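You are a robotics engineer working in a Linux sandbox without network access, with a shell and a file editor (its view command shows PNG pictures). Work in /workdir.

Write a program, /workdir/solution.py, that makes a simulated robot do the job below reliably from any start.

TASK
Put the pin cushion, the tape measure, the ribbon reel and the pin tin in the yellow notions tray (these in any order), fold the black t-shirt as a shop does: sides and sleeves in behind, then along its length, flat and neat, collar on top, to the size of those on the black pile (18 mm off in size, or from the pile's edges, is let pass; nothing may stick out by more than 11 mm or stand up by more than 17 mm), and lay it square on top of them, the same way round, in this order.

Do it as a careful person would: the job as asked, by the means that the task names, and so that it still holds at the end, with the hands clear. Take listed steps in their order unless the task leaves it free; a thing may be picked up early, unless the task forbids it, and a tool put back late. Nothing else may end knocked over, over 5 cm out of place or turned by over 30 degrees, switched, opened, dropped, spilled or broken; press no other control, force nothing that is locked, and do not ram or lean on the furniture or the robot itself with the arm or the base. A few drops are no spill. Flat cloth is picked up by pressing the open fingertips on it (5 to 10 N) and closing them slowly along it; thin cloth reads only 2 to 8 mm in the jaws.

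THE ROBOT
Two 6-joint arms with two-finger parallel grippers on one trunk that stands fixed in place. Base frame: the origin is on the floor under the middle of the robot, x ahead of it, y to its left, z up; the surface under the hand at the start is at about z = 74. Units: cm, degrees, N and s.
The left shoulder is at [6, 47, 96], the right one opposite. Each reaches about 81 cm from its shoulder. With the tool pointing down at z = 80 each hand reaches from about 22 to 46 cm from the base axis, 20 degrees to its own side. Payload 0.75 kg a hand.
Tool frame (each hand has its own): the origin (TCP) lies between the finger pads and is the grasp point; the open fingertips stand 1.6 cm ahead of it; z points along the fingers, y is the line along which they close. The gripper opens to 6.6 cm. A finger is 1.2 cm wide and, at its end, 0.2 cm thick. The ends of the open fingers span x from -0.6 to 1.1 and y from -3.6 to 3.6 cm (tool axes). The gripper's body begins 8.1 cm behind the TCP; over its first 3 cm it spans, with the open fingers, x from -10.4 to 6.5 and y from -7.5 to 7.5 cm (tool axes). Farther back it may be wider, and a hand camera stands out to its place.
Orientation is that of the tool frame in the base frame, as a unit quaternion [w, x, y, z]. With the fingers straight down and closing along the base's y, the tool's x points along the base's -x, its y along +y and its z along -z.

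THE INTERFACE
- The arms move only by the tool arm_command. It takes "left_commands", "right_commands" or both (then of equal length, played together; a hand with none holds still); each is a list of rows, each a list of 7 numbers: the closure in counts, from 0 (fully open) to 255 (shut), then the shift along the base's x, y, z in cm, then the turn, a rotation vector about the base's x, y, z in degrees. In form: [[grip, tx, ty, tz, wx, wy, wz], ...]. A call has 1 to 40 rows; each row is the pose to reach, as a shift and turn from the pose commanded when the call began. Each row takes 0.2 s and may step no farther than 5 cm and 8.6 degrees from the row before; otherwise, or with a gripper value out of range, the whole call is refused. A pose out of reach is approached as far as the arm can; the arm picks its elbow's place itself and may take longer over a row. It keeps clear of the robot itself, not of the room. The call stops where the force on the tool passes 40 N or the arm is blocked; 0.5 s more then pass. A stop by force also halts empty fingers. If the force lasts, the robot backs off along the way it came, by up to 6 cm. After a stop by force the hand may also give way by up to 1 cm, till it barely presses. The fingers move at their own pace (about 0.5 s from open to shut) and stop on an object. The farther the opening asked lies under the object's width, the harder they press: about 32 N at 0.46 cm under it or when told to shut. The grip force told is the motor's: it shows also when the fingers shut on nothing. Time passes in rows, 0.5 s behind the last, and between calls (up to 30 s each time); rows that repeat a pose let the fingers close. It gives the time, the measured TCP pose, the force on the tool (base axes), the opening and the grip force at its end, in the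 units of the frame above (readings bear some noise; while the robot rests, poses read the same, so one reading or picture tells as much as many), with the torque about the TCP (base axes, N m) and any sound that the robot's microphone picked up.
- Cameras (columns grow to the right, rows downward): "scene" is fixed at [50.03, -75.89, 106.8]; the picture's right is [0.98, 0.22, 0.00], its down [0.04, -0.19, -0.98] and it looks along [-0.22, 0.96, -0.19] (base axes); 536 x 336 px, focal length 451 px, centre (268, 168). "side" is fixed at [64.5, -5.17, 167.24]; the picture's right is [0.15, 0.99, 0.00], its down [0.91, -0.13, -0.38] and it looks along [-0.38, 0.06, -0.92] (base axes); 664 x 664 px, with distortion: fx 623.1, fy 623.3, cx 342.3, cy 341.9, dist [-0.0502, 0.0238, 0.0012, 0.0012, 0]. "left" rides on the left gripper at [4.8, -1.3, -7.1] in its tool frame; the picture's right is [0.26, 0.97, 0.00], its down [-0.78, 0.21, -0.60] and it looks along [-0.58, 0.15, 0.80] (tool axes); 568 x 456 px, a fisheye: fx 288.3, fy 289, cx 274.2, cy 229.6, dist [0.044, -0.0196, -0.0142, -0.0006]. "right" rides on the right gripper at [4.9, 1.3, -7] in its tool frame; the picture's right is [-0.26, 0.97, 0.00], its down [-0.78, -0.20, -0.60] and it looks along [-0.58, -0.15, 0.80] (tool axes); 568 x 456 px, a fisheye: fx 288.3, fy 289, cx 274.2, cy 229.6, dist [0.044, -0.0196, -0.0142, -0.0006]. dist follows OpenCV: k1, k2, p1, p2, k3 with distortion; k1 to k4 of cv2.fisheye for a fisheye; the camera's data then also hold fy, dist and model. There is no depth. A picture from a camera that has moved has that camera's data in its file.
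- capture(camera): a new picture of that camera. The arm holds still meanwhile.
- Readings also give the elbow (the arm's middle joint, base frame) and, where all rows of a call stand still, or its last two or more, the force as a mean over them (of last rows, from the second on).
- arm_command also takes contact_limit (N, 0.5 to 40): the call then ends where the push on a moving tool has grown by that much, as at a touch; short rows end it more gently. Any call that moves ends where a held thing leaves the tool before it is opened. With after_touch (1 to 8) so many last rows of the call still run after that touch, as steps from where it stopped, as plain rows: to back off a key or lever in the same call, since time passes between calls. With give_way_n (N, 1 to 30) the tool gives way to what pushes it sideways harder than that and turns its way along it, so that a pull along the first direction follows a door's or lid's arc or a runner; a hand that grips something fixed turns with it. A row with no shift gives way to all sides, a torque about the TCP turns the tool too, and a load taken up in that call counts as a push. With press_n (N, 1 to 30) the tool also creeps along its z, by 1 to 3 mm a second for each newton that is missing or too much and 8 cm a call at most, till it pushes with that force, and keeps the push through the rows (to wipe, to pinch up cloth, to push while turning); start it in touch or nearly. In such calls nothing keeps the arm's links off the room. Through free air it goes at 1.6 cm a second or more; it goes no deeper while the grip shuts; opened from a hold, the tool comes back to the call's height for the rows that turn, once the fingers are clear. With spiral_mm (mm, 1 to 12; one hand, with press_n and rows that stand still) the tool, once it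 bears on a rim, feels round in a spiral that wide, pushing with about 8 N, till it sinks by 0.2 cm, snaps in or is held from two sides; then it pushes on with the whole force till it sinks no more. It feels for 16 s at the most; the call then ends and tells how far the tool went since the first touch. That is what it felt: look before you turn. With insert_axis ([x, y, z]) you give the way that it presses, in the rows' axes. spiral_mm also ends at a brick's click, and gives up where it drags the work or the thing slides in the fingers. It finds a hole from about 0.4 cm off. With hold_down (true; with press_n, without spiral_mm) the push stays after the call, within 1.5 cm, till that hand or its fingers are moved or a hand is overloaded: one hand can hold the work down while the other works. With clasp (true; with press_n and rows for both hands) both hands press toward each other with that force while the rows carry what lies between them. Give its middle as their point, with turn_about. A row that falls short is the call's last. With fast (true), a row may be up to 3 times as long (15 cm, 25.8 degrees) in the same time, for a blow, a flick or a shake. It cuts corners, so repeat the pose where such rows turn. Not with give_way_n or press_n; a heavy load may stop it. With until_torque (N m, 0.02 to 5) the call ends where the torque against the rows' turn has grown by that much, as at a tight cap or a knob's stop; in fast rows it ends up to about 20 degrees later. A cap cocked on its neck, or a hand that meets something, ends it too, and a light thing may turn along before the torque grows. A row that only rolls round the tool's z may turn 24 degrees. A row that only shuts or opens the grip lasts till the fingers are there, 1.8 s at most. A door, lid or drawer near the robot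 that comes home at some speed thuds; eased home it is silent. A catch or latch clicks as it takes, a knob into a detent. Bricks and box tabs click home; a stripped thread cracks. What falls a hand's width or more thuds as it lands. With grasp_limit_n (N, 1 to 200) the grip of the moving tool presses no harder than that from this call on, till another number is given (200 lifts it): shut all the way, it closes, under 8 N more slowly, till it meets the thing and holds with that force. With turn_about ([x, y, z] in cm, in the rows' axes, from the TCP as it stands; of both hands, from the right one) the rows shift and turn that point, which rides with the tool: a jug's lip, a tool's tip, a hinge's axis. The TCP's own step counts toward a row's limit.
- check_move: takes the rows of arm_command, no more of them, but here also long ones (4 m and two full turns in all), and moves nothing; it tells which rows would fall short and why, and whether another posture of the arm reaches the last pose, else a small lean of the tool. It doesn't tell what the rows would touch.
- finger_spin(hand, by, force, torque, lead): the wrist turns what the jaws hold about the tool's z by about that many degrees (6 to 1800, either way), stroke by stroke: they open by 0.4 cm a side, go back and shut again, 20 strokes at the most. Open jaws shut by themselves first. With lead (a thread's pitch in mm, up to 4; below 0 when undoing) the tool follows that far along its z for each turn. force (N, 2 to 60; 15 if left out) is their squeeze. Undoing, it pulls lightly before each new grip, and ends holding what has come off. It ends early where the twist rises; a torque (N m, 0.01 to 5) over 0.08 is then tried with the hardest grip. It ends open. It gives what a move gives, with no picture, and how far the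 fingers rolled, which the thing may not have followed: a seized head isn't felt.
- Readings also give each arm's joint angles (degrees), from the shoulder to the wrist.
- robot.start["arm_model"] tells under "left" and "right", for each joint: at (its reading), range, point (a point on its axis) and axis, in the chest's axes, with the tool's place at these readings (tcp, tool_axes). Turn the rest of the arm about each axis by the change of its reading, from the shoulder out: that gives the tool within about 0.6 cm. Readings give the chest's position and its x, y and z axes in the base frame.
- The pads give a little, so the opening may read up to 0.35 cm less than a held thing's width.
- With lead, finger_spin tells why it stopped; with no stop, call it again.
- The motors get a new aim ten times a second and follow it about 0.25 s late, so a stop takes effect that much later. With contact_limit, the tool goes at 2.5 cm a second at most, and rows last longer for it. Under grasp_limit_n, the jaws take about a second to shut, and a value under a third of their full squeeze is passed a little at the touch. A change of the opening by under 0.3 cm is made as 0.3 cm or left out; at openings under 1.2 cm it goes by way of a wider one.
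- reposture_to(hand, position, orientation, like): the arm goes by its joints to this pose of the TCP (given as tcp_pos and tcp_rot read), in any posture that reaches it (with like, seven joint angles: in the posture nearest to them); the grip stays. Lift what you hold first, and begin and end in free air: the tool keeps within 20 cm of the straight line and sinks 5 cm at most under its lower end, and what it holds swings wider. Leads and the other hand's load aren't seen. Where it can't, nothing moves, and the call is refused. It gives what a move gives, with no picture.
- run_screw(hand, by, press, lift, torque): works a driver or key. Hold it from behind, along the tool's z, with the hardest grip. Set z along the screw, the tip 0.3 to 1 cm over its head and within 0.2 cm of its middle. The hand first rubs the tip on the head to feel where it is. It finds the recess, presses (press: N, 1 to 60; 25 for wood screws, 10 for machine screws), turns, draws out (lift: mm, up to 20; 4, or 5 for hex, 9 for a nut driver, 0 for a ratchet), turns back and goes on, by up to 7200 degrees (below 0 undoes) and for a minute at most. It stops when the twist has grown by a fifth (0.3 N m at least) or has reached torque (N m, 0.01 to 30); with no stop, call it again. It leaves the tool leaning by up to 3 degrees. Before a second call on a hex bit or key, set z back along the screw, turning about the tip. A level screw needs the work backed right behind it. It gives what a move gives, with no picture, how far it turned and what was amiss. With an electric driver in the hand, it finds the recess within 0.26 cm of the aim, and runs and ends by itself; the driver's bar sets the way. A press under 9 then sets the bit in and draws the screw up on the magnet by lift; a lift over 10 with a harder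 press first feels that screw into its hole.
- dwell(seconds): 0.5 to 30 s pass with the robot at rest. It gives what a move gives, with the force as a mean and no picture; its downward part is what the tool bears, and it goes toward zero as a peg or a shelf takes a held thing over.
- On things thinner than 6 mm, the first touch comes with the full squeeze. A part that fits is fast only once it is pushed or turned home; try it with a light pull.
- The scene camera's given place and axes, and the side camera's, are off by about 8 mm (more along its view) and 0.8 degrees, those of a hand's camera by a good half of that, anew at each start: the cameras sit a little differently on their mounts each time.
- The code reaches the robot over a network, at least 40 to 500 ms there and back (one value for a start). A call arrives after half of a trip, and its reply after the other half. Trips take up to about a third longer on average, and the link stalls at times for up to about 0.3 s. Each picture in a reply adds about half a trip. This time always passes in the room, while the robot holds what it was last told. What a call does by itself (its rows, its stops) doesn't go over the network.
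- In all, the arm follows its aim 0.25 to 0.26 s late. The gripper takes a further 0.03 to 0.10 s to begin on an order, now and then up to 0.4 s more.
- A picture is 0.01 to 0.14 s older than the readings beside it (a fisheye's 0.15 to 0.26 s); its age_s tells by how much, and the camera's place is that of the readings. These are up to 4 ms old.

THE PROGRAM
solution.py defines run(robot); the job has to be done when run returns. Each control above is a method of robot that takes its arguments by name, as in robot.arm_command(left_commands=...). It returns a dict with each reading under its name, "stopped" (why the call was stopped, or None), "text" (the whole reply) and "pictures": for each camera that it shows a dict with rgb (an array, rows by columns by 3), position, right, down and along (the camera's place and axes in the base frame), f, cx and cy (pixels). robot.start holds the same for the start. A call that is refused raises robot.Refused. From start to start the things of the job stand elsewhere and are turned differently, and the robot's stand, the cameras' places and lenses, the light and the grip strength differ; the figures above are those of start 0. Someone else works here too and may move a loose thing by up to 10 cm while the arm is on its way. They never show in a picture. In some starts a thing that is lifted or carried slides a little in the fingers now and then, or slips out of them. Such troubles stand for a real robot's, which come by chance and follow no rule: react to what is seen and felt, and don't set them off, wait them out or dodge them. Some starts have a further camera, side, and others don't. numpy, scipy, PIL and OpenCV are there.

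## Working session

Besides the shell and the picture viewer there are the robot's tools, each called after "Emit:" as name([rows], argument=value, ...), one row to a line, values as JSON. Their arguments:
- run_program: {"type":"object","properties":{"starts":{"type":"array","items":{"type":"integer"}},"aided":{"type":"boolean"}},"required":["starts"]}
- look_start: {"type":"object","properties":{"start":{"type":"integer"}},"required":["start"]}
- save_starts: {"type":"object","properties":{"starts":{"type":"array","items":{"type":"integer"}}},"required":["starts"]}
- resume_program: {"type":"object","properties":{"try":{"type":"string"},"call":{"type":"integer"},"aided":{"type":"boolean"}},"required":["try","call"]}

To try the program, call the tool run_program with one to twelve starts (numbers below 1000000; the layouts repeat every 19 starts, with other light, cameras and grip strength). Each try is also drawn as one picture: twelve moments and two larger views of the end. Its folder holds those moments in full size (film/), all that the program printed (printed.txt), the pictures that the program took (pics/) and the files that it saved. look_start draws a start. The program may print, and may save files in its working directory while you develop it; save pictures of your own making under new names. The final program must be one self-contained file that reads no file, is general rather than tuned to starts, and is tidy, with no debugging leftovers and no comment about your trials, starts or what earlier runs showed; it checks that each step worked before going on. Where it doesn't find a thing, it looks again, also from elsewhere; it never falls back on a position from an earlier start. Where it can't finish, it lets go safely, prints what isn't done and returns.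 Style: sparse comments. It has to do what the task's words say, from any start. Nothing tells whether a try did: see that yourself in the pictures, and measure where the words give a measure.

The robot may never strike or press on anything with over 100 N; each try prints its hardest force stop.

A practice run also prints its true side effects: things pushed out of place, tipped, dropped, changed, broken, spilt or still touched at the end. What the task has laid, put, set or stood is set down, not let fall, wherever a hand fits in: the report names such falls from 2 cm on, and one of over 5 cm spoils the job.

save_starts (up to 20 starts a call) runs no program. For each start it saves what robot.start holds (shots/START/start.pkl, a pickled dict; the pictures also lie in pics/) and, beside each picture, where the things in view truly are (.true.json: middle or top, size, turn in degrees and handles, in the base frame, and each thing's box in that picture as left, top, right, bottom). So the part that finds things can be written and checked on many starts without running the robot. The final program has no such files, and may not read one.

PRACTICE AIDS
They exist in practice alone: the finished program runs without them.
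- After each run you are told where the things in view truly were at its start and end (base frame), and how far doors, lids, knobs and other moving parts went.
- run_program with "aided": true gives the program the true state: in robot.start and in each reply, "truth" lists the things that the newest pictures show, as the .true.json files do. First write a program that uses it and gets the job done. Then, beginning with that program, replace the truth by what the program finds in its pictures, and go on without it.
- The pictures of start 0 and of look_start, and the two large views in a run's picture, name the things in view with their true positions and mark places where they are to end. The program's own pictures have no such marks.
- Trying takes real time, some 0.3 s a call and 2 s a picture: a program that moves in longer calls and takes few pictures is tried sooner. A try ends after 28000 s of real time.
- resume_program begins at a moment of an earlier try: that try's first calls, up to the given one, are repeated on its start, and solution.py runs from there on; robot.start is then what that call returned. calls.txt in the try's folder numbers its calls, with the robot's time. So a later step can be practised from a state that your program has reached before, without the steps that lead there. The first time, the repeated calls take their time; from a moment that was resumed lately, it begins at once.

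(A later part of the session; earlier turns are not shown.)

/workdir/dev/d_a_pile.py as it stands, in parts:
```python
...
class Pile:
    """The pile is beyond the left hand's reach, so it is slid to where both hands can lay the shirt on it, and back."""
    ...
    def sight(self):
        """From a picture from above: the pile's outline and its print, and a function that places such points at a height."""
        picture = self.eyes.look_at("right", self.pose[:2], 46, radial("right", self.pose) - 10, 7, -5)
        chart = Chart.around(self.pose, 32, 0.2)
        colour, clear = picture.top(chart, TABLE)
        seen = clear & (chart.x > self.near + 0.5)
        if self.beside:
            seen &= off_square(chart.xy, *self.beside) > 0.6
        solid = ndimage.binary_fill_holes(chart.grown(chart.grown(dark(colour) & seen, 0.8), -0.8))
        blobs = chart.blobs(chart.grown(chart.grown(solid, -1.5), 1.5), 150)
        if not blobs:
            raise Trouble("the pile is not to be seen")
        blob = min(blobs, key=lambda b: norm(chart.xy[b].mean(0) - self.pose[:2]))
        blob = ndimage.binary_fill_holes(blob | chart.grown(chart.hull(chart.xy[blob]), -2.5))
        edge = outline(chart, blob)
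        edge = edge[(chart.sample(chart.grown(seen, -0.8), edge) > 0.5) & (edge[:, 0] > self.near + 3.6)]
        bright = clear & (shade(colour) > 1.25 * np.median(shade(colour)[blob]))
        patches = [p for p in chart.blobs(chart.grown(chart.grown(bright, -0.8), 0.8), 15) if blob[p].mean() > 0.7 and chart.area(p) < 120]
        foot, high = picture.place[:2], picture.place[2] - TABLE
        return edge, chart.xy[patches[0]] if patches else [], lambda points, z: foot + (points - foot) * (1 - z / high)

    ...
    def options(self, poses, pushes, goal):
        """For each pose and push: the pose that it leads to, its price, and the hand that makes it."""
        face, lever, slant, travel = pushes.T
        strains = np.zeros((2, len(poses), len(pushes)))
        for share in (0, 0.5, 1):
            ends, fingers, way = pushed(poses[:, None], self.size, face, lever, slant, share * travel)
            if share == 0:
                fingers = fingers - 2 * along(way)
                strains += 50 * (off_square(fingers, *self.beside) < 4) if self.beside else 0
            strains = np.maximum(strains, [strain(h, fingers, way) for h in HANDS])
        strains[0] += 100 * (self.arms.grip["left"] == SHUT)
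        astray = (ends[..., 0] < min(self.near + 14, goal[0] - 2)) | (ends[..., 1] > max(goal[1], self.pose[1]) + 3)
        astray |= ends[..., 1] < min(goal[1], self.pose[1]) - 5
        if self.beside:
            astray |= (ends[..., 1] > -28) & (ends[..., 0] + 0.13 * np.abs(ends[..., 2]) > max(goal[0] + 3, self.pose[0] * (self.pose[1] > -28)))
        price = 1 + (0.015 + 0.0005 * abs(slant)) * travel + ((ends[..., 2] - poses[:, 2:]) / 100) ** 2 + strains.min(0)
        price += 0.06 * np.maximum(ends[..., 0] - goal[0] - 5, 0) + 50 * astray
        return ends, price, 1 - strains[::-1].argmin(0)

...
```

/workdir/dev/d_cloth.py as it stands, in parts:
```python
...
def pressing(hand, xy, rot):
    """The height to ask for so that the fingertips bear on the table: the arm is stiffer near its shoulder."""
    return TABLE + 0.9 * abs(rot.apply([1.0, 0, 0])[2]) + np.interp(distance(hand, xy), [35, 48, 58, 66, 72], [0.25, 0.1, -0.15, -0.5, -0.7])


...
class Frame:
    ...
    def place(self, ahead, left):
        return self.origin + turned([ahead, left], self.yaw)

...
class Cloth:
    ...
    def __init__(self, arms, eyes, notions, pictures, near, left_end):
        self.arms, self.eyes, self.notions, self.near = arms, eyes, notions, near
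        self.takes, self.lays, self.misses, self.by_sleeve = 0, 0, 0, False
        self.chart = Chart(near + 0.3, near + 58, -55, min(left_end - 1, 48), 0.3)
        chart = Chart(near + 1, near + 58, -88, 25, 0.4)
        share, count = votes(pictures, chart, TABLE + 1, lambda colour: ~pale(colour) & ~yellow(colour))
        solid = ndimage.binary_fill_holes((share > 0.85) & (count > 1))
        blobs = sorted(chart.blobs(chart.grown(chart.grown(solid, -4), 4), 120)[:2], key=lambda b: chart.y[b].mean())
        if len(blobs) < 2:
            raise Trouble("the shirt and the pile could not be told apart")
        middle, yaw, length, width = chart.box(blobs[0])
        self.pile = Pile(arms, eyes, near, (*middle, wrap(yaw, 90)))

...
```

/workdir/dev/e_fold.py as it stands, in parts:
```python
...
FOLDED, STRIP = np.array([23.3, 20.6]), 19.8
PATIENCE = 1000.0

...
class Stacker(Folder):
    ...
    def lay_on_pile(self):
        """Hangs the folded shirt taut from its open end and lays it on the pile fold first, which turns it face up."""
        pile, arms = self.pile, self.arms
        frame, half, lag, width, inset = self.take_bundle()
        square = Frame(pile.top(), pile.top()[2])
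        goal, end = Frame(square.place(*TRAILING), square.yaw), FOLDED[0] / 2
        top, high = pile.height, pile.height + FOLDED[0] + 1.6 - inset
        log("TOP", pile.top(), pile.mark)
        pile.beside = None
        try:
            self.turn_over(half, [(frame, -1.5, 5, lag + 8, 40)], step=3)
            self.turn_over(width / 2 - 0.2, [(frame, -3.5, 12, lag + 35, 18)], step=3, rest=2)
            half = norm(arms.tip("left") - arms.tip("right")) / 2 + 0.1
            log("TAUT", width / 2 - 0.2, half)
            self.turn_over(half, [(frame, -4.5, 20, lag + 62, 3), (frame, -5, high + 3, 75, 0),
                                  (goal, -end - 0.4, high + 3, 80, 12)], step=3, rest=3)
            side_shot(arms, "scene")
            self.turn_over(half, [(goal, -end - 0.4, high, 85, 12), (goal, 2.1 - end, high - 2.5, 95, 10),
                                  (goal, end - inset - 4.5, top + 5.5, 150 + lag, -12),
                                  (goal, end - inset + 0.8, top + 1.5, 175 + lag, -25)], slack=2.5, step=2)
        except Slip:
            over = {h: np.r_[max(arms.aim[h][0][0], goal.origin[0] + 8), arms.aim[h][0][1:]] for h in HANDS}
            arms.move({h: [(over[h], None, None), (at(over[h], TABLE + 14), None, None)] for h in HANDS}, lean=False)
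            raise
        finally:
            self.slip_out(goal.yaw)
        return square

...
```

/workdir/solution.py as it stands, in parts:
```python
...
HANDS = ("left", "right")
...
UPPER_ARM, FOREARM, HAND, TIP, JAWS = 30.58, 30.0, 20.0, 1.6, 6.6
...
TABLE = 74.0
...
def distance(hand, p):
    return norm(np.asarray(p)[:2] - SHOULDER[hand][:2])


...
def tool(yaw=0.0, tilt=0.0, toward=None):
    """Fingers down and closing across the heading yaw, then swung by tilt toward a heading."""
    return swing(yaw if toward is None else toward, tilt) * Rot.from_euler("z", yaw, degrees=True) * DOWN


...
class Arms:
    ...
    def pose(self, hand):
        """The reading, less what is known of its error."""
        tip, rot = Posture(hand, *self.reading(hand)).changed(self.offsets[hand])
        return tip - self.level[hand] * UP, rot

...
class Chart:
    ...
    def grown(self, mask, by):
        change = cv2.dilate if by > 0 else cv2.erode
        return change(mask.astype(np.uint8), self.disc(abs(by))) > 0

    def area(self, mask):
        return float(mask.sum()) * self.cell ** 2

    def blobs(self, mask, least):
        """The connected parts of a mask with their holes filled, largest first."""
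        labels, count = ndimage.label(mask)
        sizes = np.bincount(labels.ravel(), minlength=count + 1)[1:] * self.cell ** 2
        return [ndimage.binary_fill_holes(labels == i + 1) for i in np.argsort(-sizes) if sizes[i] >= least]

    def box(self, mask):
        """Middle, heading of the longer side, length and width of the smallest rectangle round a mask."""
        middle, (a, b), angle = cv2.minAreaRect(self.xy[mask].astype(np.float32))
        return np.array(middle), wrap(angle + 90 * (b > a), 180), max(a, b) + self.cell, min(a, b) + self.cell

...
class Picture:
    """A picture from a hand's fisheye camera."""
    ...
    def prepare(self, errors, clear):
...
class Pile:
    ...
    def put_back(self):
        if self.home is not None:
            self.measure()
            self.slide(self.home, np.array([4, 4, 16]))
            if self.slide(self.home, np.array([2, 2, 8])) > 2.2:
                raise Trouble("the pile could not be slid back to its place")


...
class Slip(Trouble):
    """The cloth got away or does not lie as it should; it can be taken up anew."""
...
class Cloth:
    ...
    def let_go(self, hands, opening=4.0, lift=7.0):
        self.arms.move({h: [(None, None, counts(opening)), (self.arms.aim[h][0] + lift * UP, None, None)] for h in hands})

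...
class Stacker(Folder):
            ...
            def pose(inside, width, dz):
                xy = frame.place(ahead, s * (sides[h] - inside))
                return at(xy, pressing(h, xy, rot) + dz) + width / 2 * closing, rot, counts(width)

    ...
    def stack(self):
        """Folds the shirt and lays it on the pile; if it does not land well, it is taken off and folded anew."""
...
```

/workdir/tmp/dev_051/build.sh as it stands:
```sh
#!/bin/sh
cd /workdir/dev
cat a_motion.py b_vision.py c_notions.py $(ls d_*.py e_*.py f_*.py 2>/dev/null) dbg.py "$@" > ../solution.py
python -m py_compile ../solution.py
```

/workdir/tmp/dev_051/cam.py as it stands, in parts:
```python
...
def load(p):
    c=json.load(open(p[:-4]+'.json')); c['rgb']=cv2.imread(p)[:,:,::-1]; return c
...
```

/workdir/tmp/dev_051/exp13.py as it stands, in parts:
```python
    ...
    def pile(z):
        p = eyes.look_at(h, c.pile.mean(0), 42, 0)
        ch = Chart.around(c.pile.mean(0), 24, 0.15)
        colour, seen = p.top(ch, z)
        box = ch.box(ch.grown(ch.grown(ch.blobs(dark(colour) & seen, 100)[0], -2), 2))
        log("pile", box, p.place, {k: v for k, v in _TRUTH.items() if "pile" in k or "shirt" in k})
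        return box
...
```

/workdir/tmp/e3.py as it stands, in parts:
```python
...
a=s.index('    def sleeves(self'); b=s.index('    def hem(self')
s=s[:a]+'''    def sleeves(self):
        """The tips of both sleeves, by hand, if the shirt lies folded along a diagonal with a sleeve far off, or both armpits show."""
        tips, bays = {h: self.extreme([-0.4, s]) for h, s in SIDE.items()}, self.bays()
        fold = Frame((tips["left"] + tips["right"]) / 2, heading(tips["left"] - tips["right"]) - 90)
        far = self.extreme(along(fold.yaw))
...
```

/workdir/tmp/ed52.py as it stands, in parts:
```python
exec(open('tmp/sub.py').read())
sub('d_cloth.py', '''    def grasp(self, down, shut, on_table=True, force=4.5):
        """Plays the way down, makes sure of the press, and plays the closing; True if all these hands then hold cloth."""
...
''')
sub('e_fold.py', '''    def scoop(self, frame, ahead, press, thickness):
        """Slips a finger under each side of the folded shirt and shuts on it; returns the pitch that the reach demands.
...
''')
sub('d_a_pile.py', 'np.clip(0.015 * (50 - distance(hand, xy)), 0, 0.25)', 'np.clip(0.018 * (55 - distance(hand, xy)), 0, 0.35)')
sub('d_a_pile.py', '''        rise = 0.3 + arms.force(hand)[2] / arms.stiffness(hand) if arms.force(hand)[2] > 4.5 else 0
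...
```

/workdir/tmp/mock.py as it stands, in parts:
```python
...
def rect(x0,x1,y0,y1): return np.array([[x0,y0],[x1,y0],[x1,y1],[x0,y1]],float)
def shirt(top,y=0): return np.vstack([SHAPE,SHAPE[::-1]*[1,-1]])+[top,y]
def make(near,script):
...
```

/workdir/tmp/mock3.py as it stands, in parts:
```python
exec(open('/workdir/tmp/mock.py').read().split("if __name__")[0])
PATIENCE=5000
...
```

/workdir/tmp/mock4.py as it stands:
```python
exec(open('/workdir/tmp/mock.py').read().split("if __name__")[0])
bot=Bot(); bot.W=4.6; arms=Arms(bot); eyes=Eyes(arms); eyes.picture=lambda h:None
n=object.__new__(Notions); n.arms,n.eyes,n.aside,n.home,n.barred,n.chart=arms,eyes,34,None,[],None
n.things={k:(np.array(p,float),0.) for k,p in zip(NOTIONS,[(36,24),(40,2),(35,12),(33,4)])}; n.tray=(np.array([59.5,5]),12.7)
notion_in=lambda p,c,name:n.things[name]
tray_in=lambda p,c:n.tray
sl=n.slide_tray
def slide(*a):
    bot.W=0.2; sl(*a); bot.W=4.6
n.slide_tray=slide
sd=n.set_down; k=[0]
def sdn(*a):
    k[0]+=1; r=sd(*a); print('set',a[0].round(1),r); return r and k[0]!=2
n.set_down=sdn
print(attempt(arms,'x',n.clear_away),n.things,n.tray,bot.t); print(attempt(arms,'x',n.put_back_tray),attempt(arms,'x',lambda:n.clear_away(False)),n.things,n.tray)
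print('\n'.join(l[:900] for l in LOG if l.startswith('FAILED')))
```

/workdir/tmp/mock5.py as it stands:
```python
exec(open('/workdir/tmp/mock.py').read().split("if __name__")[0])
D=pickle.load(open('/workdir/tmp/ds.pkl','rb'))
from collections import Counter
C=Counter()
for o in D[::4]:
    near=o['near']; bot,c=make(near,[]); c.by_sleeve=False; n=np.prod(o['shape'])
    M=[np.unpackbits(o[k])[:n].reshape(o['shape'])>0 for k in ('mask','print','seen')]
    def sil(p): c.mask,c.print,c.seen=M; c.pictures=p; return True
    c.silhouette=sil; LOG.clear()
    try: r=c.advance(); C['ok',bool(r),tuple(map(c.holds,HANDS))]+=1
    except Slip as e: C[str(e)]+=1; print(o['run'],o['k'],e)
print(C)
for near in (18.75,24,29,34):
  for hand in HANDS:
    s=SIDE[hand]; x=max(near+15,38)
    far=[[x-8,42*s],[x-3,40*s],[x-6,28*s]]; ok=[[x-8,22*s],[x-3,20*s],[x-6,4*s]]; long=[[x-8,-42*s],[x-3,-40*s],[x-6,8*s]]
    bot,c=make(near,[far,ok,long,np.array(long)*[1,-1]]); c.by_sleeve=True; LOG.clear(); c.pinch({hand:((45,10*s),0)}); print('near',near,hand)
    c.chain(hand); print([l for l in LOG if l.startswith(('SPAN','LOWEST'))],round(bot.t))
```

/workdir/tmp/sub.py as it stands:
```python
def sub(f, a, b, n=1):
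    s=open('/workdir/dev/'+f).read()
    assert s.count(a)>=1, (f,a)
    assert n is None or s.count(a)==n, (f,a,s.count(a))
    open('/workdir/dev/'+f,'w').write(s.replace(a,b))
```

```bash
cd /workdir; python - <<'E'
exec(open('tmp/sub.py').read())
sub('e_fold.py', '(goal, -end - 0.4, high + 3, 80, 12)], step=3, rest=3)', '(goal, -end - 0.4, high + 3, 80, 12)], step=3, rest=5)')
E
cat > dev/final.py <<'E'
import re, glob
src = "".join(open(f).read() for f in ["/workdir/dev/a_motion.py", "/workdir/dev/b_vision.py", "/workdir/dev/c_notions.py"] + sorted(glob.glob("/workdir/dev/[def]_*.py")))
lines = [l for l in src.split("\n") if not re.match(r"\s*(log|side_shot|keep)\(", l)]
open("/workdir/solution.py", "w").write("\n".join(lines).rstrip("\n") + "\n")
E
dev/build.sh; cat tmp/mock.py | head -70; (timeout 250 python tmp/mock3.py 2>&1 | tail -30)
```

```text
"""ideal arms + scripted silhouettes: smoke test of solution.py's cloth code"""
import os,sys,pickle,tempfile,traceback
exec(open('/workdir/solution.py').read())
os.chdir(tempfile.mkdtemp())
_keep=lambda *a:0; _snapshot=lambda:0
LOG=[]
def log(*a): LOG.append(' '.join(str(_fmt(x)) for x in a))
side_shot=lambda *a:0
class Bot:
    Refused=KeyError; W=0.6
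    def __init__(s):
        s.start=pickle.load(open('/workdir/shots/0/start.pkl','rb')); s.r=dict(s.start); s.cmd={}; s.t=0
        for h in HANDS:
            w,x,y,z=s.r[h+'_tcp_rot']; s.cmd[h]=(np.array(s.r[h+'_tcp_pos'],float),Rot.from_quat([x,y,z,w]))
    def arm_command(s,**k):
        r=dict(s.r,stopped=None,text='')
        for h in HANDS:
            rows=k.get(h+'_commands')
            if rows:
                rows=np.array(rows); assert len(rows)<=40 and 0<=rows[:,0].min() and rows[:,0].max()<=255
                P=np.vstack([[0,0,0],rows[:,1:4]]); R=Rot.from_rotvec(np.vstack([[0,0,0],rows[:,4:]]),degrees=True); m=3 if k.get('fast') else 1
                assert np.linalg.norm(np.diff(P,axis=0),axis=1).max()<=5*m and np.degrees((R[1:]*R[:-1].inv()).magnitude()).max()<=8.6*m
                p,q=s.cmd[h]; worst=max((Posture(h,p+P[i]+(R[i]*q).apply([0,0,TIP]),R[i]*q).lack(0),i) for i in range(1,len(P)))
                if worst[0]>0.3: print('  LACK',h,round(worst[0],1),np.round(p+P[worst[1]],0),[Posture(h,p+P[i]+(R[i]*q).apply([0,0,TIP]),R[i]*q).angles[3:].round().tolist() for i in (0,worst[1],-1)],[f.name for f in traceback.extract_stack()][-6:-3])
                if os.environ.get('T') and any(f.name==os.environ['T'] for f in traceback.extract_stack()): print(h,[(np.round(p+P[i]).astype(int).tolist(),int(np.degrees(np.arccos(-(R[i]*q).as_matrix()[2,2]))),int(Posture(h,p+P[i]+(R[i]*q).apply([0,0,TIP]),R[i]*q).angles[5])) for i in range(len(P)-1,0,-6)][::-1])
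                s.cmd[h]=p,q=p+P[-1],R[-1]*q
                tip,rot=Posture(h,p+q.apply([0,0,TIP]),q).changed(Posture(h,p+q.apply([0,0,TIP]),q).sag()); x,y,z,w=rot.as_quat()
                r[h+'_tcp_pos'],r[h+'_tcp_rot'],r[h+'_gripper_width']=tip-rot.apply([0,0,TIP]),[w,x,y,z],max(JAWS*(1-rows[-1,0]/255),s.W); n=len(rows); r[h+'_force']=[0,0,max(0,(74.9+(h=='left')*.4-.6*(h=='right')-tip[2])*12)]
        s.t+=0.2*n+0.8; r['time_s']=s.t; s.r=r; return r
def rect(x0,x1,y0,y1): return np.array([[x0,y0],[x1,y0],[x1,y1],[x0,y1]],float)
def shirt(top,y=0): return np.vstack([SHAPE,SHAPE[::-1]*[1,-1]])+[top,y]
def make(near,script):
    bot=Bot(); arms=Arms(bot); eyes=Eyes(arms); eyes.picture=lambda h:None
    c=object.__new__(Stacker); c.arms,c.eyes,c.near,c.takes,c.lays,c.misses=arms,eyes,near,0,0,0; c.notions=type('N',(),{'tray':(np.array([64.,40]),0.)})
    c.chart=Chart(near+.3,near+58,-55,48,.3); c.pile=Pile(arms,eyes,near,(50,-60,10))
    def sil(pictures):
        poly=script.pop(0); c.pictures=pictures
        c.mask=cv2.fillPoly(np.zeros(c.chart.x.shape,np.uint8),[np.round((np.array(poly)-c.chart.origin)[:,::-1]/.3).astype(np.int32)],1)>0; c.print=c.mask&False; c.seen=c.mask|True
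        return True
    c.silhouette=sil; c.collar_end=lambda line,top:(line,top)
    def sight():
        p=c.pile; K=np.vstack([p.corners(),p.corners()[:1]]); K=p.pose[:2]+(K-p.pose[:2])*(1.07 if not p.beside else 1)
        e=np.vstack([np.linspace(K[i],K[i+1],100) for i in range(4)]); return e,p.pose[:2]+np.outer(np.linspace(-8,4,300),along(p.pose[2]))+.01*np.random.randn(300,2),lambda q,z:q
    c.pile.sight=sight
    return bot,c
if __name__=='__main__':
  for near,m in ((18.75,1),(29,-1),(34,1)):
    heap=rect(46,66,-30,-10); T=np.clip(64.5,near+35,near+40.5); G=max(near+2.5,28)+48.5; x0=max(near+3.5,26.5); e=max(near+3.5,31.5); A=max(near+16,45)
    half=[[T,5],[T-3,10.5],[T-20,10.5],[T-48,17],[T-48,-17],[T-19,-17],[T-9,-24.5],[T,-5]]
    cone=np.array([[T,5],[T-3,10.5],[T-20,10.5],[T-48,17],[T-48,-17],[T-20,-10.5],[T-3,-10.5],[T,-5]]); one=cone.copy(); one[3]=[T-48,10.5]
    script=[heap,heap,[[near+12,-3],[near+20,-20],[near+3,-30]],[[near+12,-7],[near+20,20],[near+3,30]]]
    if near<20: script+=[[[x0,27],[x0+20,14],[x0+31,13],[x0+25,-12],[x0,-27]],[[28,24],[33,17],[69,17],[69,-17],[33,-17],[28,-24]],[[28,24],[33,17],[58,17],[58,-17],[33,-17],[28,-24]]]
    else: script+=[np.array([[x0,26],[x0+24,-4],[x0,-26]])*[1,m],np.array([[e-1,-14],[e+32,-20],[e+38,22],[e+20,28],[e-1,26]])*[1,m]]
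    script+=[shirt(71,3)]+([shirt(64)] if near<20 else [])+([shirt(T)])+[half,cone,cone+[G-T,0],one+[G-T,0],rect(G-48,G,-10.5,10.5),rect(38,62,-10.5,10.5)]+2*[rect(A-12,A+12,6.5,27.5)]
    bot,c=make(near,script); print('near',near); LOG.clear()
    try: attempt(c.arms,'shirt',c.stack); attempt(c.arms,'back',c.pile.put_back)
    except IndexError: traceback.print_exc(); print('\n'.join(l[:150] for l in LOG if l[0]!='#'))
    print(len(script),round(bot.t),c.pile.pose.round(1),sum(l.startswith('PUSH') for l in LOG))
  File "<string>", line 1795, in stack
  File "<string>", line 1702, in lay_on_pile
  File "<string>", line 1680, in take_bundle
  File "<string>", line 1585, in bundle
  File "<string>", line 1118, in survey
  File "<string>", line 37, in sil
IndexError: pop from empty list

near 34
Not done: shirt (pop from empty list)
False True
0 258 [ 50.6 -59.2   8.1] 8
TOUCH left 58.59 -0.65 0.74
TOUCH right 58.84 0.0 0.35
AHEAD [1.45, 0.0]
TOUCH left 44.51 0.0 0.8
TOUCH right 44.58 0.57 -0.2
TOUCH left 50.74 0.0 0.62
TOUCH right 50.58 0.32 -0.41
TAKE -27 0.6 0.6
FAILED shirt Traceback (most recent call last):
  File "<string>", line 1814, in attempt
  File "<string>", line 1795, in stack
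  File "<string>", line 1702, in lay_on_pile
  File "<string>", line 1680, in take_bundle
  File "<string>", line 1585, in bundle
  File "<string>", line 1118, in survey
  File "<string>", line 37, in sil
IndexError: pop from empty list
```

```bash
cd /workdir; sed -i 's/Refused=KeyError; W=0.6/Refused=KeyError; W=0.7/' tmp/mock.py; python dev/final.py; python -m py_compile solution.py; python -m pyflakes solution.py 2>&1 | head; wc solution.py; grep -n "log(\|side_shot\|keep(\|open(\|pickle" solution.py
cat > tmp/mock6.py <<'E'
exec(open('/workdir/tmp/mock.py').read().split("if __name__")[0])
PATIENCE=5000
near=24.25
T=np.clip(64.5,near+35,near+40.5); G=max(near+2.5,28)+48.5; X=67
half=[[T,5],[T-3,9.9],[T-20,9.9],[T-48,17],[T-48,-17],[T-19,-17],[T-9,-24.5],[T,-5]]
cone=np.array([[T,5],[T-3,9.9],[T-20,9.9],[T-48,17],[T-48,-17],[T-20,-9.9],[T-3,-9.9],[T,-5]]); one=cone.copy(); one[3]=[T-48,9.9]
B=rect(X-12.4,X+12.4,-9.9,9.9)
fold=[shirt(T),half,cone,cone+[G-T,0],one+[G-T,0],rect(G-48,G,-9.9,9.9),rect(38,62,-9.9,9.9),rect(35,59,-3.2,17.2),B,B]
script=fold+[B,B]+[[[near+12,-7],[near+20,20],[near+3,30]]]+fold
bot,c=make(near,script)
scoop,turn,n=c.scoop,c.turn_over,[0,0]
def sc(*a):
    n[0]+=1; bot.W=0.5 if n[0]==2 else 0.7; r=scoop(*a); print('scoop',a[1:],r,[c.arms.aim[h][0].round(1) for h in HANDS])
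    if n[0]==1: c.let_go(HANDS,JAWS); return None
    return r
def to(*a,**k):
    n[1]+=1; turn(*a,**k)
    if n[1]==3: raise Slip('lost')
so=c.slip_out
def slip_out(y): print('out',[c.arms.aim[h][0].round(1) for h in HANDS]); so(y)
c.scoop,c.turn_over,c.slip_out=sc,to,slip_out
try: c.stack(); c.pile.put_back()
except Exception: traceback.print_exc()
print(len(script),round(bot.t),c.pile.pose.round(1))
E
(timeout 200 python tmp/mock3.py 2>&1 | tail -20) & (timeout 200 python tmp/mock6.py > tmp/m6.txt 2>&1); wait; cat tmp/m6.txt
```

```text
python3.13: No module named pyflakes
 1813 11687 92802 solution.py
near 18.75
  LACK right 4.4 [ 40. -46.  94.] [[21.0, 69.0, 65.0], [22.0, 69.0, 180.0], [30.0, 45.0, -130.0]] ['slide', 'push', 'move']
  LACK left 2.3 [ 26.  10. 105.] [[-82.0, 73.0, 1.0], [-108.0, 69.0, -35.0], [-108.0, 69.0, -35.0]] ['turn_over', 'bear', 'move']
  LACK left 6.4 [40. 11. 87.] [[-108.0, 69.0, -35.0], [-121.0, 65.0, -73.0], [-102.0, 50.0, -115.0]] ['turn_over', 'bear', 'move']
  LACK right 4.1 [ 41. -13.  87.] [[101.0, 77.0, 34.0], [114.0, 69.0, 74.0], [97.0, 54.0, 115.0]] ['turn_over', 'bear', 'move']
  LACK left 0.5 [45. 10. 86.] [[-102.0, 50.0, -115.0], [-102.0, 50.0, -116.0], [-53.0, 54.0, 6.0]] ['lay_on_pile', 'slip_out', 'move']
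True True
0 310 [ 50.2 -60.3  10.4] 0

near 34
  LACK left 4.8 [46.  9. 88.] [[-99.0, 75.0, -41.0], [-116.0, 66.0, -63.0], [-103.0, 49.0, -101.0]] ['turn_over', 'bear', 'move']
  LACK right 5.3 [ 45. -15.  87.] [[100.0, 77.0, 36.0], [118.0, 70.0, 56.0], [108.0, 52.0, 91.0]] ['turn_over', 'bear', 'move']
  LACK left 1.0 [51.  8. 87.] [[-103.0, 49.0, -101.0], [-103.0, 49.0, -102.0], [-50.0, 62.0, 3.0]] ['lay_on_pile', 'slip_out', 'move']
  LACK right 2.6 [ 50. -14.  85.] [[108.0, 52.0, 91.0], [109.0, 51.0, 92.0], [53.0, 59.0, -9.0]] ['lay_on_pile', 'slip_out', 'move']
True True
0 311 [ 50.  -59.4  12.9] 0

Traceback (most recent call last):
  File "/workdir/tmp/mock6.py", line 22, in <module>
    try: c.stack(); c.pile.put_back()
         ~~~~~~~^^
  File "<string>", line 1766, in stack
  File "<string>", line 1612, in fold
  File "<string>", line 1413, in advance
  File "<string>", line 1266, in chain
AttributeError: 'Stacker' object has no attribute 'by_sleeve'
  LACK right 0.4 [42. -1. 79.] [[-0.0, 110.0, 36.0], [-17.0, 17.0, 23.0], [-15.0, 18.0, 22.0]] ['shove', 'bear_on', 'move']
scoop (np.float64(-7.800000000000032), 0.0) -12 [array([59.2,  6.3, 73. ]), array([59.2, -6.6, 73. ])]
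scoop (np.float64(-7.800000000000032), -0.2) -12 [array([59.2,  6.3, 73.2]), array([59.2, -6.6, 73.2])]
scoop (np.float64(-7.000000000000032), -0.12000000000000001) -15 [array([60. ,  6.3, 73.1]), array([60. , -6.6, 73.1])]
  LACK left 2.4 [ 26.  10. 105.] [[-81.0, 72.0, 3.0], [-108.0, 70.0, -33.0], [-108.0, 70.0, -33.0]] ['turn_over', 'bear', 'move']
  LACK right 0.3 [ 26. -13. 104.] [[81.0, 72.0, -4.0], [101.0, 77.0, 33.0], [101.0, 77.0, 33.0]] ['turn_over', 'bear', 'move']
  LACK left 1.1 [ 30.  10. 104.] [[-108.0, 70.0, -33.0], [-104.0, 73.0, -36.0], [-97.0, 81.0, -33.0]] ['stack', 'lay_on_pile', 'move']
out [array([46. ,  8.5, 88. ]), array([ 46. , -11.7,  88. ])]
Beginning anew: lost
11 283 [ 48.3 -60.2  11.1]
```

```bash
cd /workdir; (timeout 100 python tmp/mock4.py 2>&1 | tail -12) & (timeout 100 python tmp/mock5.py > tmp/m5.txt 2>&1); wait; tail -12 tmp/m5.txt; python - <<'E'
import ast
src=open('/workdir/solution.py').read(); t=ast.parse(src)
for f in ast.walk(t):
    if isinstance(f,ast.FunctionDef):
        st={n.id for n in ast.walk(f) if isinstance(n,ast.Name) and isinstance(n.ctx,ast.Store)}|{a.arg for a in f.args.args}
        ld={n.id for n in ast.walk(f) if isinstance(n,ast.Name) and isinstance(n.ctx,ast.Load)}
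        if st-ld-{'_','self'}: print(f.name,st-ld-{'_','self'})
import re,builtins
names={n.name for n in ast.walk(t) if isinstance(n,(ast.FunctionDef,ast.ClassDef))}|{n.id for s in t.body if isinstance(s,ast.Assign) for n in ast.walk(s) if isinstance(n,ast.Name) and isinstance(n.ctx,ast.Store)}
print('unused',[n for n in names if len(re.findall(r'\b%s\b'%n,src))<2])
allst={n.id for n in ast.walk(t) if isinstance(n,ast.Name) and isinstance(n.ctx,ast.Store)}|{n.arg for n in ast.walk(t) if isinstance(n,ast.arg)}|names|set(dir(builtins))|{'np','cv2','ndimage','least_squares','Rot','combinations','product','slip','trouble'}
print('undefined',{n.id for n in ast.walk(t) if isinstance(n,ast.Name)}-allst)
print('long',[(i+1,len(l)) for i,l in enumerate(src.split('\n')) if len(l)>140])
E
```

```text
set [67.6 30.6 75.2] True
set [67.5 37.4 74.9] True
set [40.1  1.9 74.5] True
set [60.6 30.6 74.9] True
set [67.5 37.4 75.1] True
set [60.6 37.4 75. ] True
True {'pin cushion': (array([67.4, 30.6]), 0.0), 'tape measure': (array([60.6, 30.6]), 0.0), 'ribbon reel': (array([67.4, 37.4]), 0.0), 'pin tin': (array([60.6, 37.4]), 0.0)} (array([64, 34]), -3.552713678800501e-15) 111.80000000000005
True True {'pin cushion': (array([63.56429454,  2.43065965]), 12.700000000000003), 'tape measure': (array([56.93065965,  0.93570546]), 12.700000000000003), 'ribbon reel': (array([62.06934035,  9.06429454]), 12.700000000000003), 'pin tin': (array([55.43570546,  7.56934035]), 12.700000000000003)} (array([59.5,  5. ]), 12.7)

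near 24 left
[] 56
near 24 right
[] 61
near 29 left
[] 56
near 29 right
[] 61
near 34 left
[] 56
near 34 right
[] 61
__init__ {'length', 'width'}
unused ['run']
undefined set()
long [(937, 145), (1058, 141)]
```

```bash
cd /workdir; python - <<'E'
exec(open('tmp/sub.py').read())
sub('d_cloth.py','middle, yaw, length, width = chart.box(blobs[0])','middle, yaw, *_ = chart.box(blobs[0])')
sub('d_a_pile.py','''        patches = [p for p in chart.blobs(chart.grown(chart.grown(bright, -0.8), 0.8), 15) if blob[p].mean() > 0.7 and chart.area(p) < 120]
''','''        patches = chart.blobs(chart.grown(chart.grown(bright, -0.8), 0.8), 15)
        patches = [p for p in patches if blob[p].mean() > 0.7 and chart.area(p) < 120]
''')
sub('d_a_pile.py','''            astray |= (ends[..., 1] > -28) & (ends[..., 0] + 0.13 * np.abs(ends[..., 2]) > max(goal[0] + 3, self.pose[0] * (self.pose[1] > -28)))
''','''            farthest = max(goal[0] + 3, self.pose[0] * (self.pose[1] > -28))
            astray |= (ends[..., 1] > -28) & (ends[..., 0] + 0.13 * np.abs(ends[..., 2]) > farthest)
''')
sub('d_cloth.py','''    return TABLE + 0.9 * abs(rot.apply([1.0, 0, 0])[2]) + np.interp(distance(hand, xy), [35, 48, 58, 66, 72], [0.25, 0.1, -0.15, -0.5, -0.7])
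''','''    allowance = np.interp(distance(hand, xy), [35, 48, 58, 66, 72], [0.25, 0.1, -0.15, -0.5, -0.7])
    return TABLE + 0.9 * abs(rot.apply([1.0, 0, 0])[2]) + allowance
''')
E
python dev/final.py; python -m py_compile solution.py; sed -i 's/^bot,c=make(near,script)$/bot,c=make(near,script); c.by_sleeve=False/' tmp/mock6.py
cat > tmp/mock7.py <<'E'
exec(open('/workdir/solution.py').read())
import json,glob
from PIL import Image
f='/workdir/runs/051_start4020/pics/'
f=sorted(glob.glob(f+'*_right.png'),key=lambda f:int(f.split('/')[-1].split('_')[0]))[-1]
d=json.load(open(f[:-3]+'json')); print(d.keys()); d['rgb']=np.array(Image.open(f).convert('RGB'))
p=Picture(d,'right',np.array([45,-55,111.]),tool()).prepare(np.zeros(12),np.ones((456,568),np.uint8))
pile=Pile(None,type('E',(),{'look_at':lambda *a:p})(),20,(*(p.place[:2]+[10,0]),0)); e,patch,r=pile.sight(); print(len(e),len(patch))
E
(timeout 200 python tmp/mock6.py 2>&1 | grep -v LACK) & python tmp/mock7.py; wait; sed -n '/def push(/,/def slide(/p' solution.py; sed -n '/^class Stacker/,/def slip_out/p' solution.py
```

```text
dict_keys(['position', 'right', 'down', 'along', 'f', 'cx', 'cy', 'fy', 'dist', 'model', 'age_s'])
714 1664
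scoop (np.float64(-7.800000000000032), 0.0) -12 [array([59.2,  6.3, 73. ]), array([59.2, -6.6, 73. ])]
scoop (np.float64(-7.800000000000032), -0.2) -12 [array([59.2,  6.3, 73.2]), array([59.2, -6.6, 73.2])]
scoop (np.float64(-7.000000000000032), -0.12000000000000001) -15 [array([60. ,  6.3, 73.1]), array([60. , -6.6, 73.1])]
out [array([46. ,  8.5, 88. ]), array([ 46. , -11.7,  88. ])]
Beginning anew: lost
scoop (np.float64(-7.800000000000032), 0.0) -12 [array([59.2,  6.3, 73. ]), array([59.2, -6.6, 73. ])]
out [array([46.6,  7.7, 81.7]), array([ 46.1, -12.5,  81.7])]
0 606 [ 49.4 -58.8   6.2]
    def push(self, hand, face, lever, slant, travel):
        """Pushes with the flanks of both open fingers, tips below the lowest shirt's rim, which also keeps the shirts in line."""
        arms = self.arms
        opening, gap = JAWS, 3.3 + 1.5 * len(self.barred)
        for _ in range(2):
            ends, fingers, ways = pushed(self.pose, self.size, face, lever, slant, np.linspace(0, travel, 9), opening)
            fingers, ways = np.vstack([fingers[0] - gap * along(ways[0]), fingers]), np.r_[ways[0], ways]
            flip = 180 * (abs(wrap(ways[5] - radial(hand, fingers[5]))) > 110)
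            rots = [leaning(hand, at(xy, TABLE), tool(way + flip, 21, way)) for xy, way in zip(fingers, ways)]
            slopes = np.abs([rot.as_matrix()[2, :2] for rot in rots])
            opening = min(opening, 0.45 / (slopes[:, 1].max() + 1e-6))
        low = [TABLE + 0.4 + np.clip(0.018 * (55 - distance(hand, xy)), 0, 0.35) + self.clearance for xy in fingers]
        path = [(at(xy, z + slope @ [0.9, opening / 2]), rot, counts(opening)) for xy, z, rot, slope in zip(fingers, low, rots, slopes)]
        start, rot, _ = path[0]
        if hand == "left":
            arms.rest("right")
        free = arms.move({hand: [(at(start, TABLE + 18), rot, counts(opening)), (start + 3 * UP, rot, None), path[0]]})
        # A touch low down is the table; one higher up is the lowest shirt, which the fingers must not ride over.
        rise = 0.35 + max(arms.tip(hand)[2] - start[2], 0.1) if arms.force(hand)[2] > 4.5 else 0
        free = free and rise + self.clearance < 0.95
        free = free and arms.move({hand: [(p + rise * UP, r, g) for p, r, g in path[not rise:]]}, step=1.4, turn=4, rest=1)
        self.clearance = min(0.7 * self.clearance + 0.3 * (rise > 0 or not free), 0.6)
        got = int(np.linalg.norm(fingers - arms.tip(hand)[:2], axis=1).argmin())
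        end = arms.aim[hand][0] - at(2.5 * along(ways[got]), -0.3)
        arms.move({hand: [(end, None, None), (at(end, TABLE + 17), None, None)]})
        if hand == "left":
            arms.rest(hand)
        self.pose = ends[max(got - 1, 0)]
        self.measure()
        self.barred = [] if free and norm(self.pose[:2] - ends[0, :2]) > 0.3 * travel else self.barred + [(face, lever)]

    def slide(self, goal, leeway):
class Stacker(Folder):

    def scoop(self, frame, ahead, press):
        """Slips a finger under each side of the folded shirt and shuts; returns the pitch that the reach demands, None if stopped."""
        arms, down, shut, opening, dip = self.arms, {}, {}, 6.4, 56
        sides = {h: self.side_of(frame, [ahead], s)[0] for h, s in SIDE.items()}
        lag = min(range(0, -31, -3), key=lambda pitch: sum(
            Posture(h, at(frame.place(ahead, s * (sides[h] - BITE)), TABLE), edge_on(h, frame.yaw, pitch, dip)).lack()
            for h, s in SIDE.items()))
        for h, s in SIDE.items():
            rot = edge_on(h, frame.yaw, lag, dip)
            closing = rot.apply([0, -s, 0])

            def pose(inside, width, dz):
                xy = frame.place(ahead, s * (sides[h] - inside))
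                return at(xy, pressing(h, xy, rot) + dz) + width / 2 * closing, rot, counts(width)

            down[h] = [pose(-1, opening, dz) for dz in (7, 2, 0.5, 0)]
            shut[h] = [pose(k * (BITE + 1) - 1, (1 - k) * opening, 0.8 * max(k - 0.35, 0)) for k in np.linspace(0, 1, 7)[1:]]
        arms.move(down)
        # The press is gauged twice: by how far the table holds the hand up, and by the force.
        spare = {h: min(0.95 - arms.tip(h)[2] + arms.aim[h][0][2], (13 - arms.force(h)[2]) / arms.stiffness(h)) for h in HANDS}
        return lag if self.shut_on(shut, {h: spare[h] + press for h in HANDS}) else None

    def take_bundle(self):
        """Takes the folded shirt by both sides of its open end: more lightly after a stop, farther in if the jaws miss a layer."""
        inset, press = 4.8, 0.0
        for thickness in (0.63, 0.63, 0.6, 0.55, 0.5):
            frame, length, width = self.bundle()
            lag = self.scoop(frame, inset - length / 2, press)
            thin, thick = sorted(map(self.arms.width, HANDS))
            if lag is None:
                press -= 0.2
            elif thickness < thick < 2 and thin > thickness - 0.22:
                grips = np.array([frame.local(self.arms.aim[h][0][:2]) for h in HANDS])
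                return Frame(frame.place(*grips.mean(0)), frame.yaw), np.ptp(grips[:, 1]) / 2, lag, width, inset
            else:
                self.let_go(HANDS, JAWS)
                inset, press = min(inset + 0.8, 6.4), press + 0.08
        raise Slip("the folded shirt could not be taken up")

    def turn_over(self, half, points, **options):
        """Moves both hands, twice half apart, through points (frame, ahead, height over the table, pitch, dip)."""
        self.bear({h: [(at(f.place(ahead, s * half), TABLE + z), edge_on(h, f.yaw, pitch, dip), None)
                       for f, ahead, z, pitch, dip in points] for h, s in SIDE.items()}, lean=False, **options)

    def lay_on_pile(self):
        """Hangs the folded shirt taut from its open end and lays it on the pile fold first, which turns it face up."""
        pile, arms = self.pile, self.arms
        frame, half, lag, width, inset = self.take_bundle()
        square = Frame(pile.top(), pile.top()[2])
        goal, end = Frame(square.place(*TRAILING), square.yaw), FOLDED[0] / 2
        top, high = pile.height, pile.height + FOLDED[0] + 1.6 - inset
        pile.beside = None
        try:
            self.turn_over(half, [(frame, -1.5, 5, lag + 8, 40)], step=3)
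            self.turn_over(width / 2 - 0.2, [(frame, -3.5, 12, lag + 35, 18)], step=3, rest=2)
            half = norm(arms.tip("left") - arms.tip("right")) / 2 + 0.1
            self.turn_over(half, [(frame, -4.5, 20, lag + 62, 3), (frame, -5, high + 3, 75, 0),
                                  (goal, -end - 0.4, high + 3, 80, 12)], step=3, rest=5)
            self.turn_over(half, [(goal, -end - 0.4, high, 85, 12), (goal, 2.1 - end, high - 2.5, 95, 10),
                                  (goal, end - inset - 4.5, top + 5.5, 150 + lag, -12),
                                  (goal, end - inset + 0.8, top + 1.5, 175 + lag, -25)], slack=2.5, step=2)
        except Slip:
            over = {h: np.r_[max(arms.aim[h][0][0], goal.origin[0] + 8), arms.aim[h][0][1:]] for h in HANDS}
            arms.move({h: [(over[h], None, None), (at(over[h], TABLE + 14), None, None)] for h in HANDS}, lean=False)
            raise
        finally:
            self.slip_out(goal.yaw)
        return square

    def slip_out(self, yaw):
```

```bash
cd /workdir; sed -i 's/^PATIENCE = 1000.0/PATIENCE = 1100.0/' dev/e_fold.py; python dev/final.py; python -m py_compile solution.py; grep -n PATIENCE solution.py; cp solution.py tmp/final_052.py; rm -rf tmp/dev_052; cp -r dev tmp/dev_052
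```

```text
1436:PATIENCE = 1100.0
1613:        while self.arms.reply["time_s"] < PATIENCE:
1776:                if self.arms.reply["time_s"] > PATIENCE:
```

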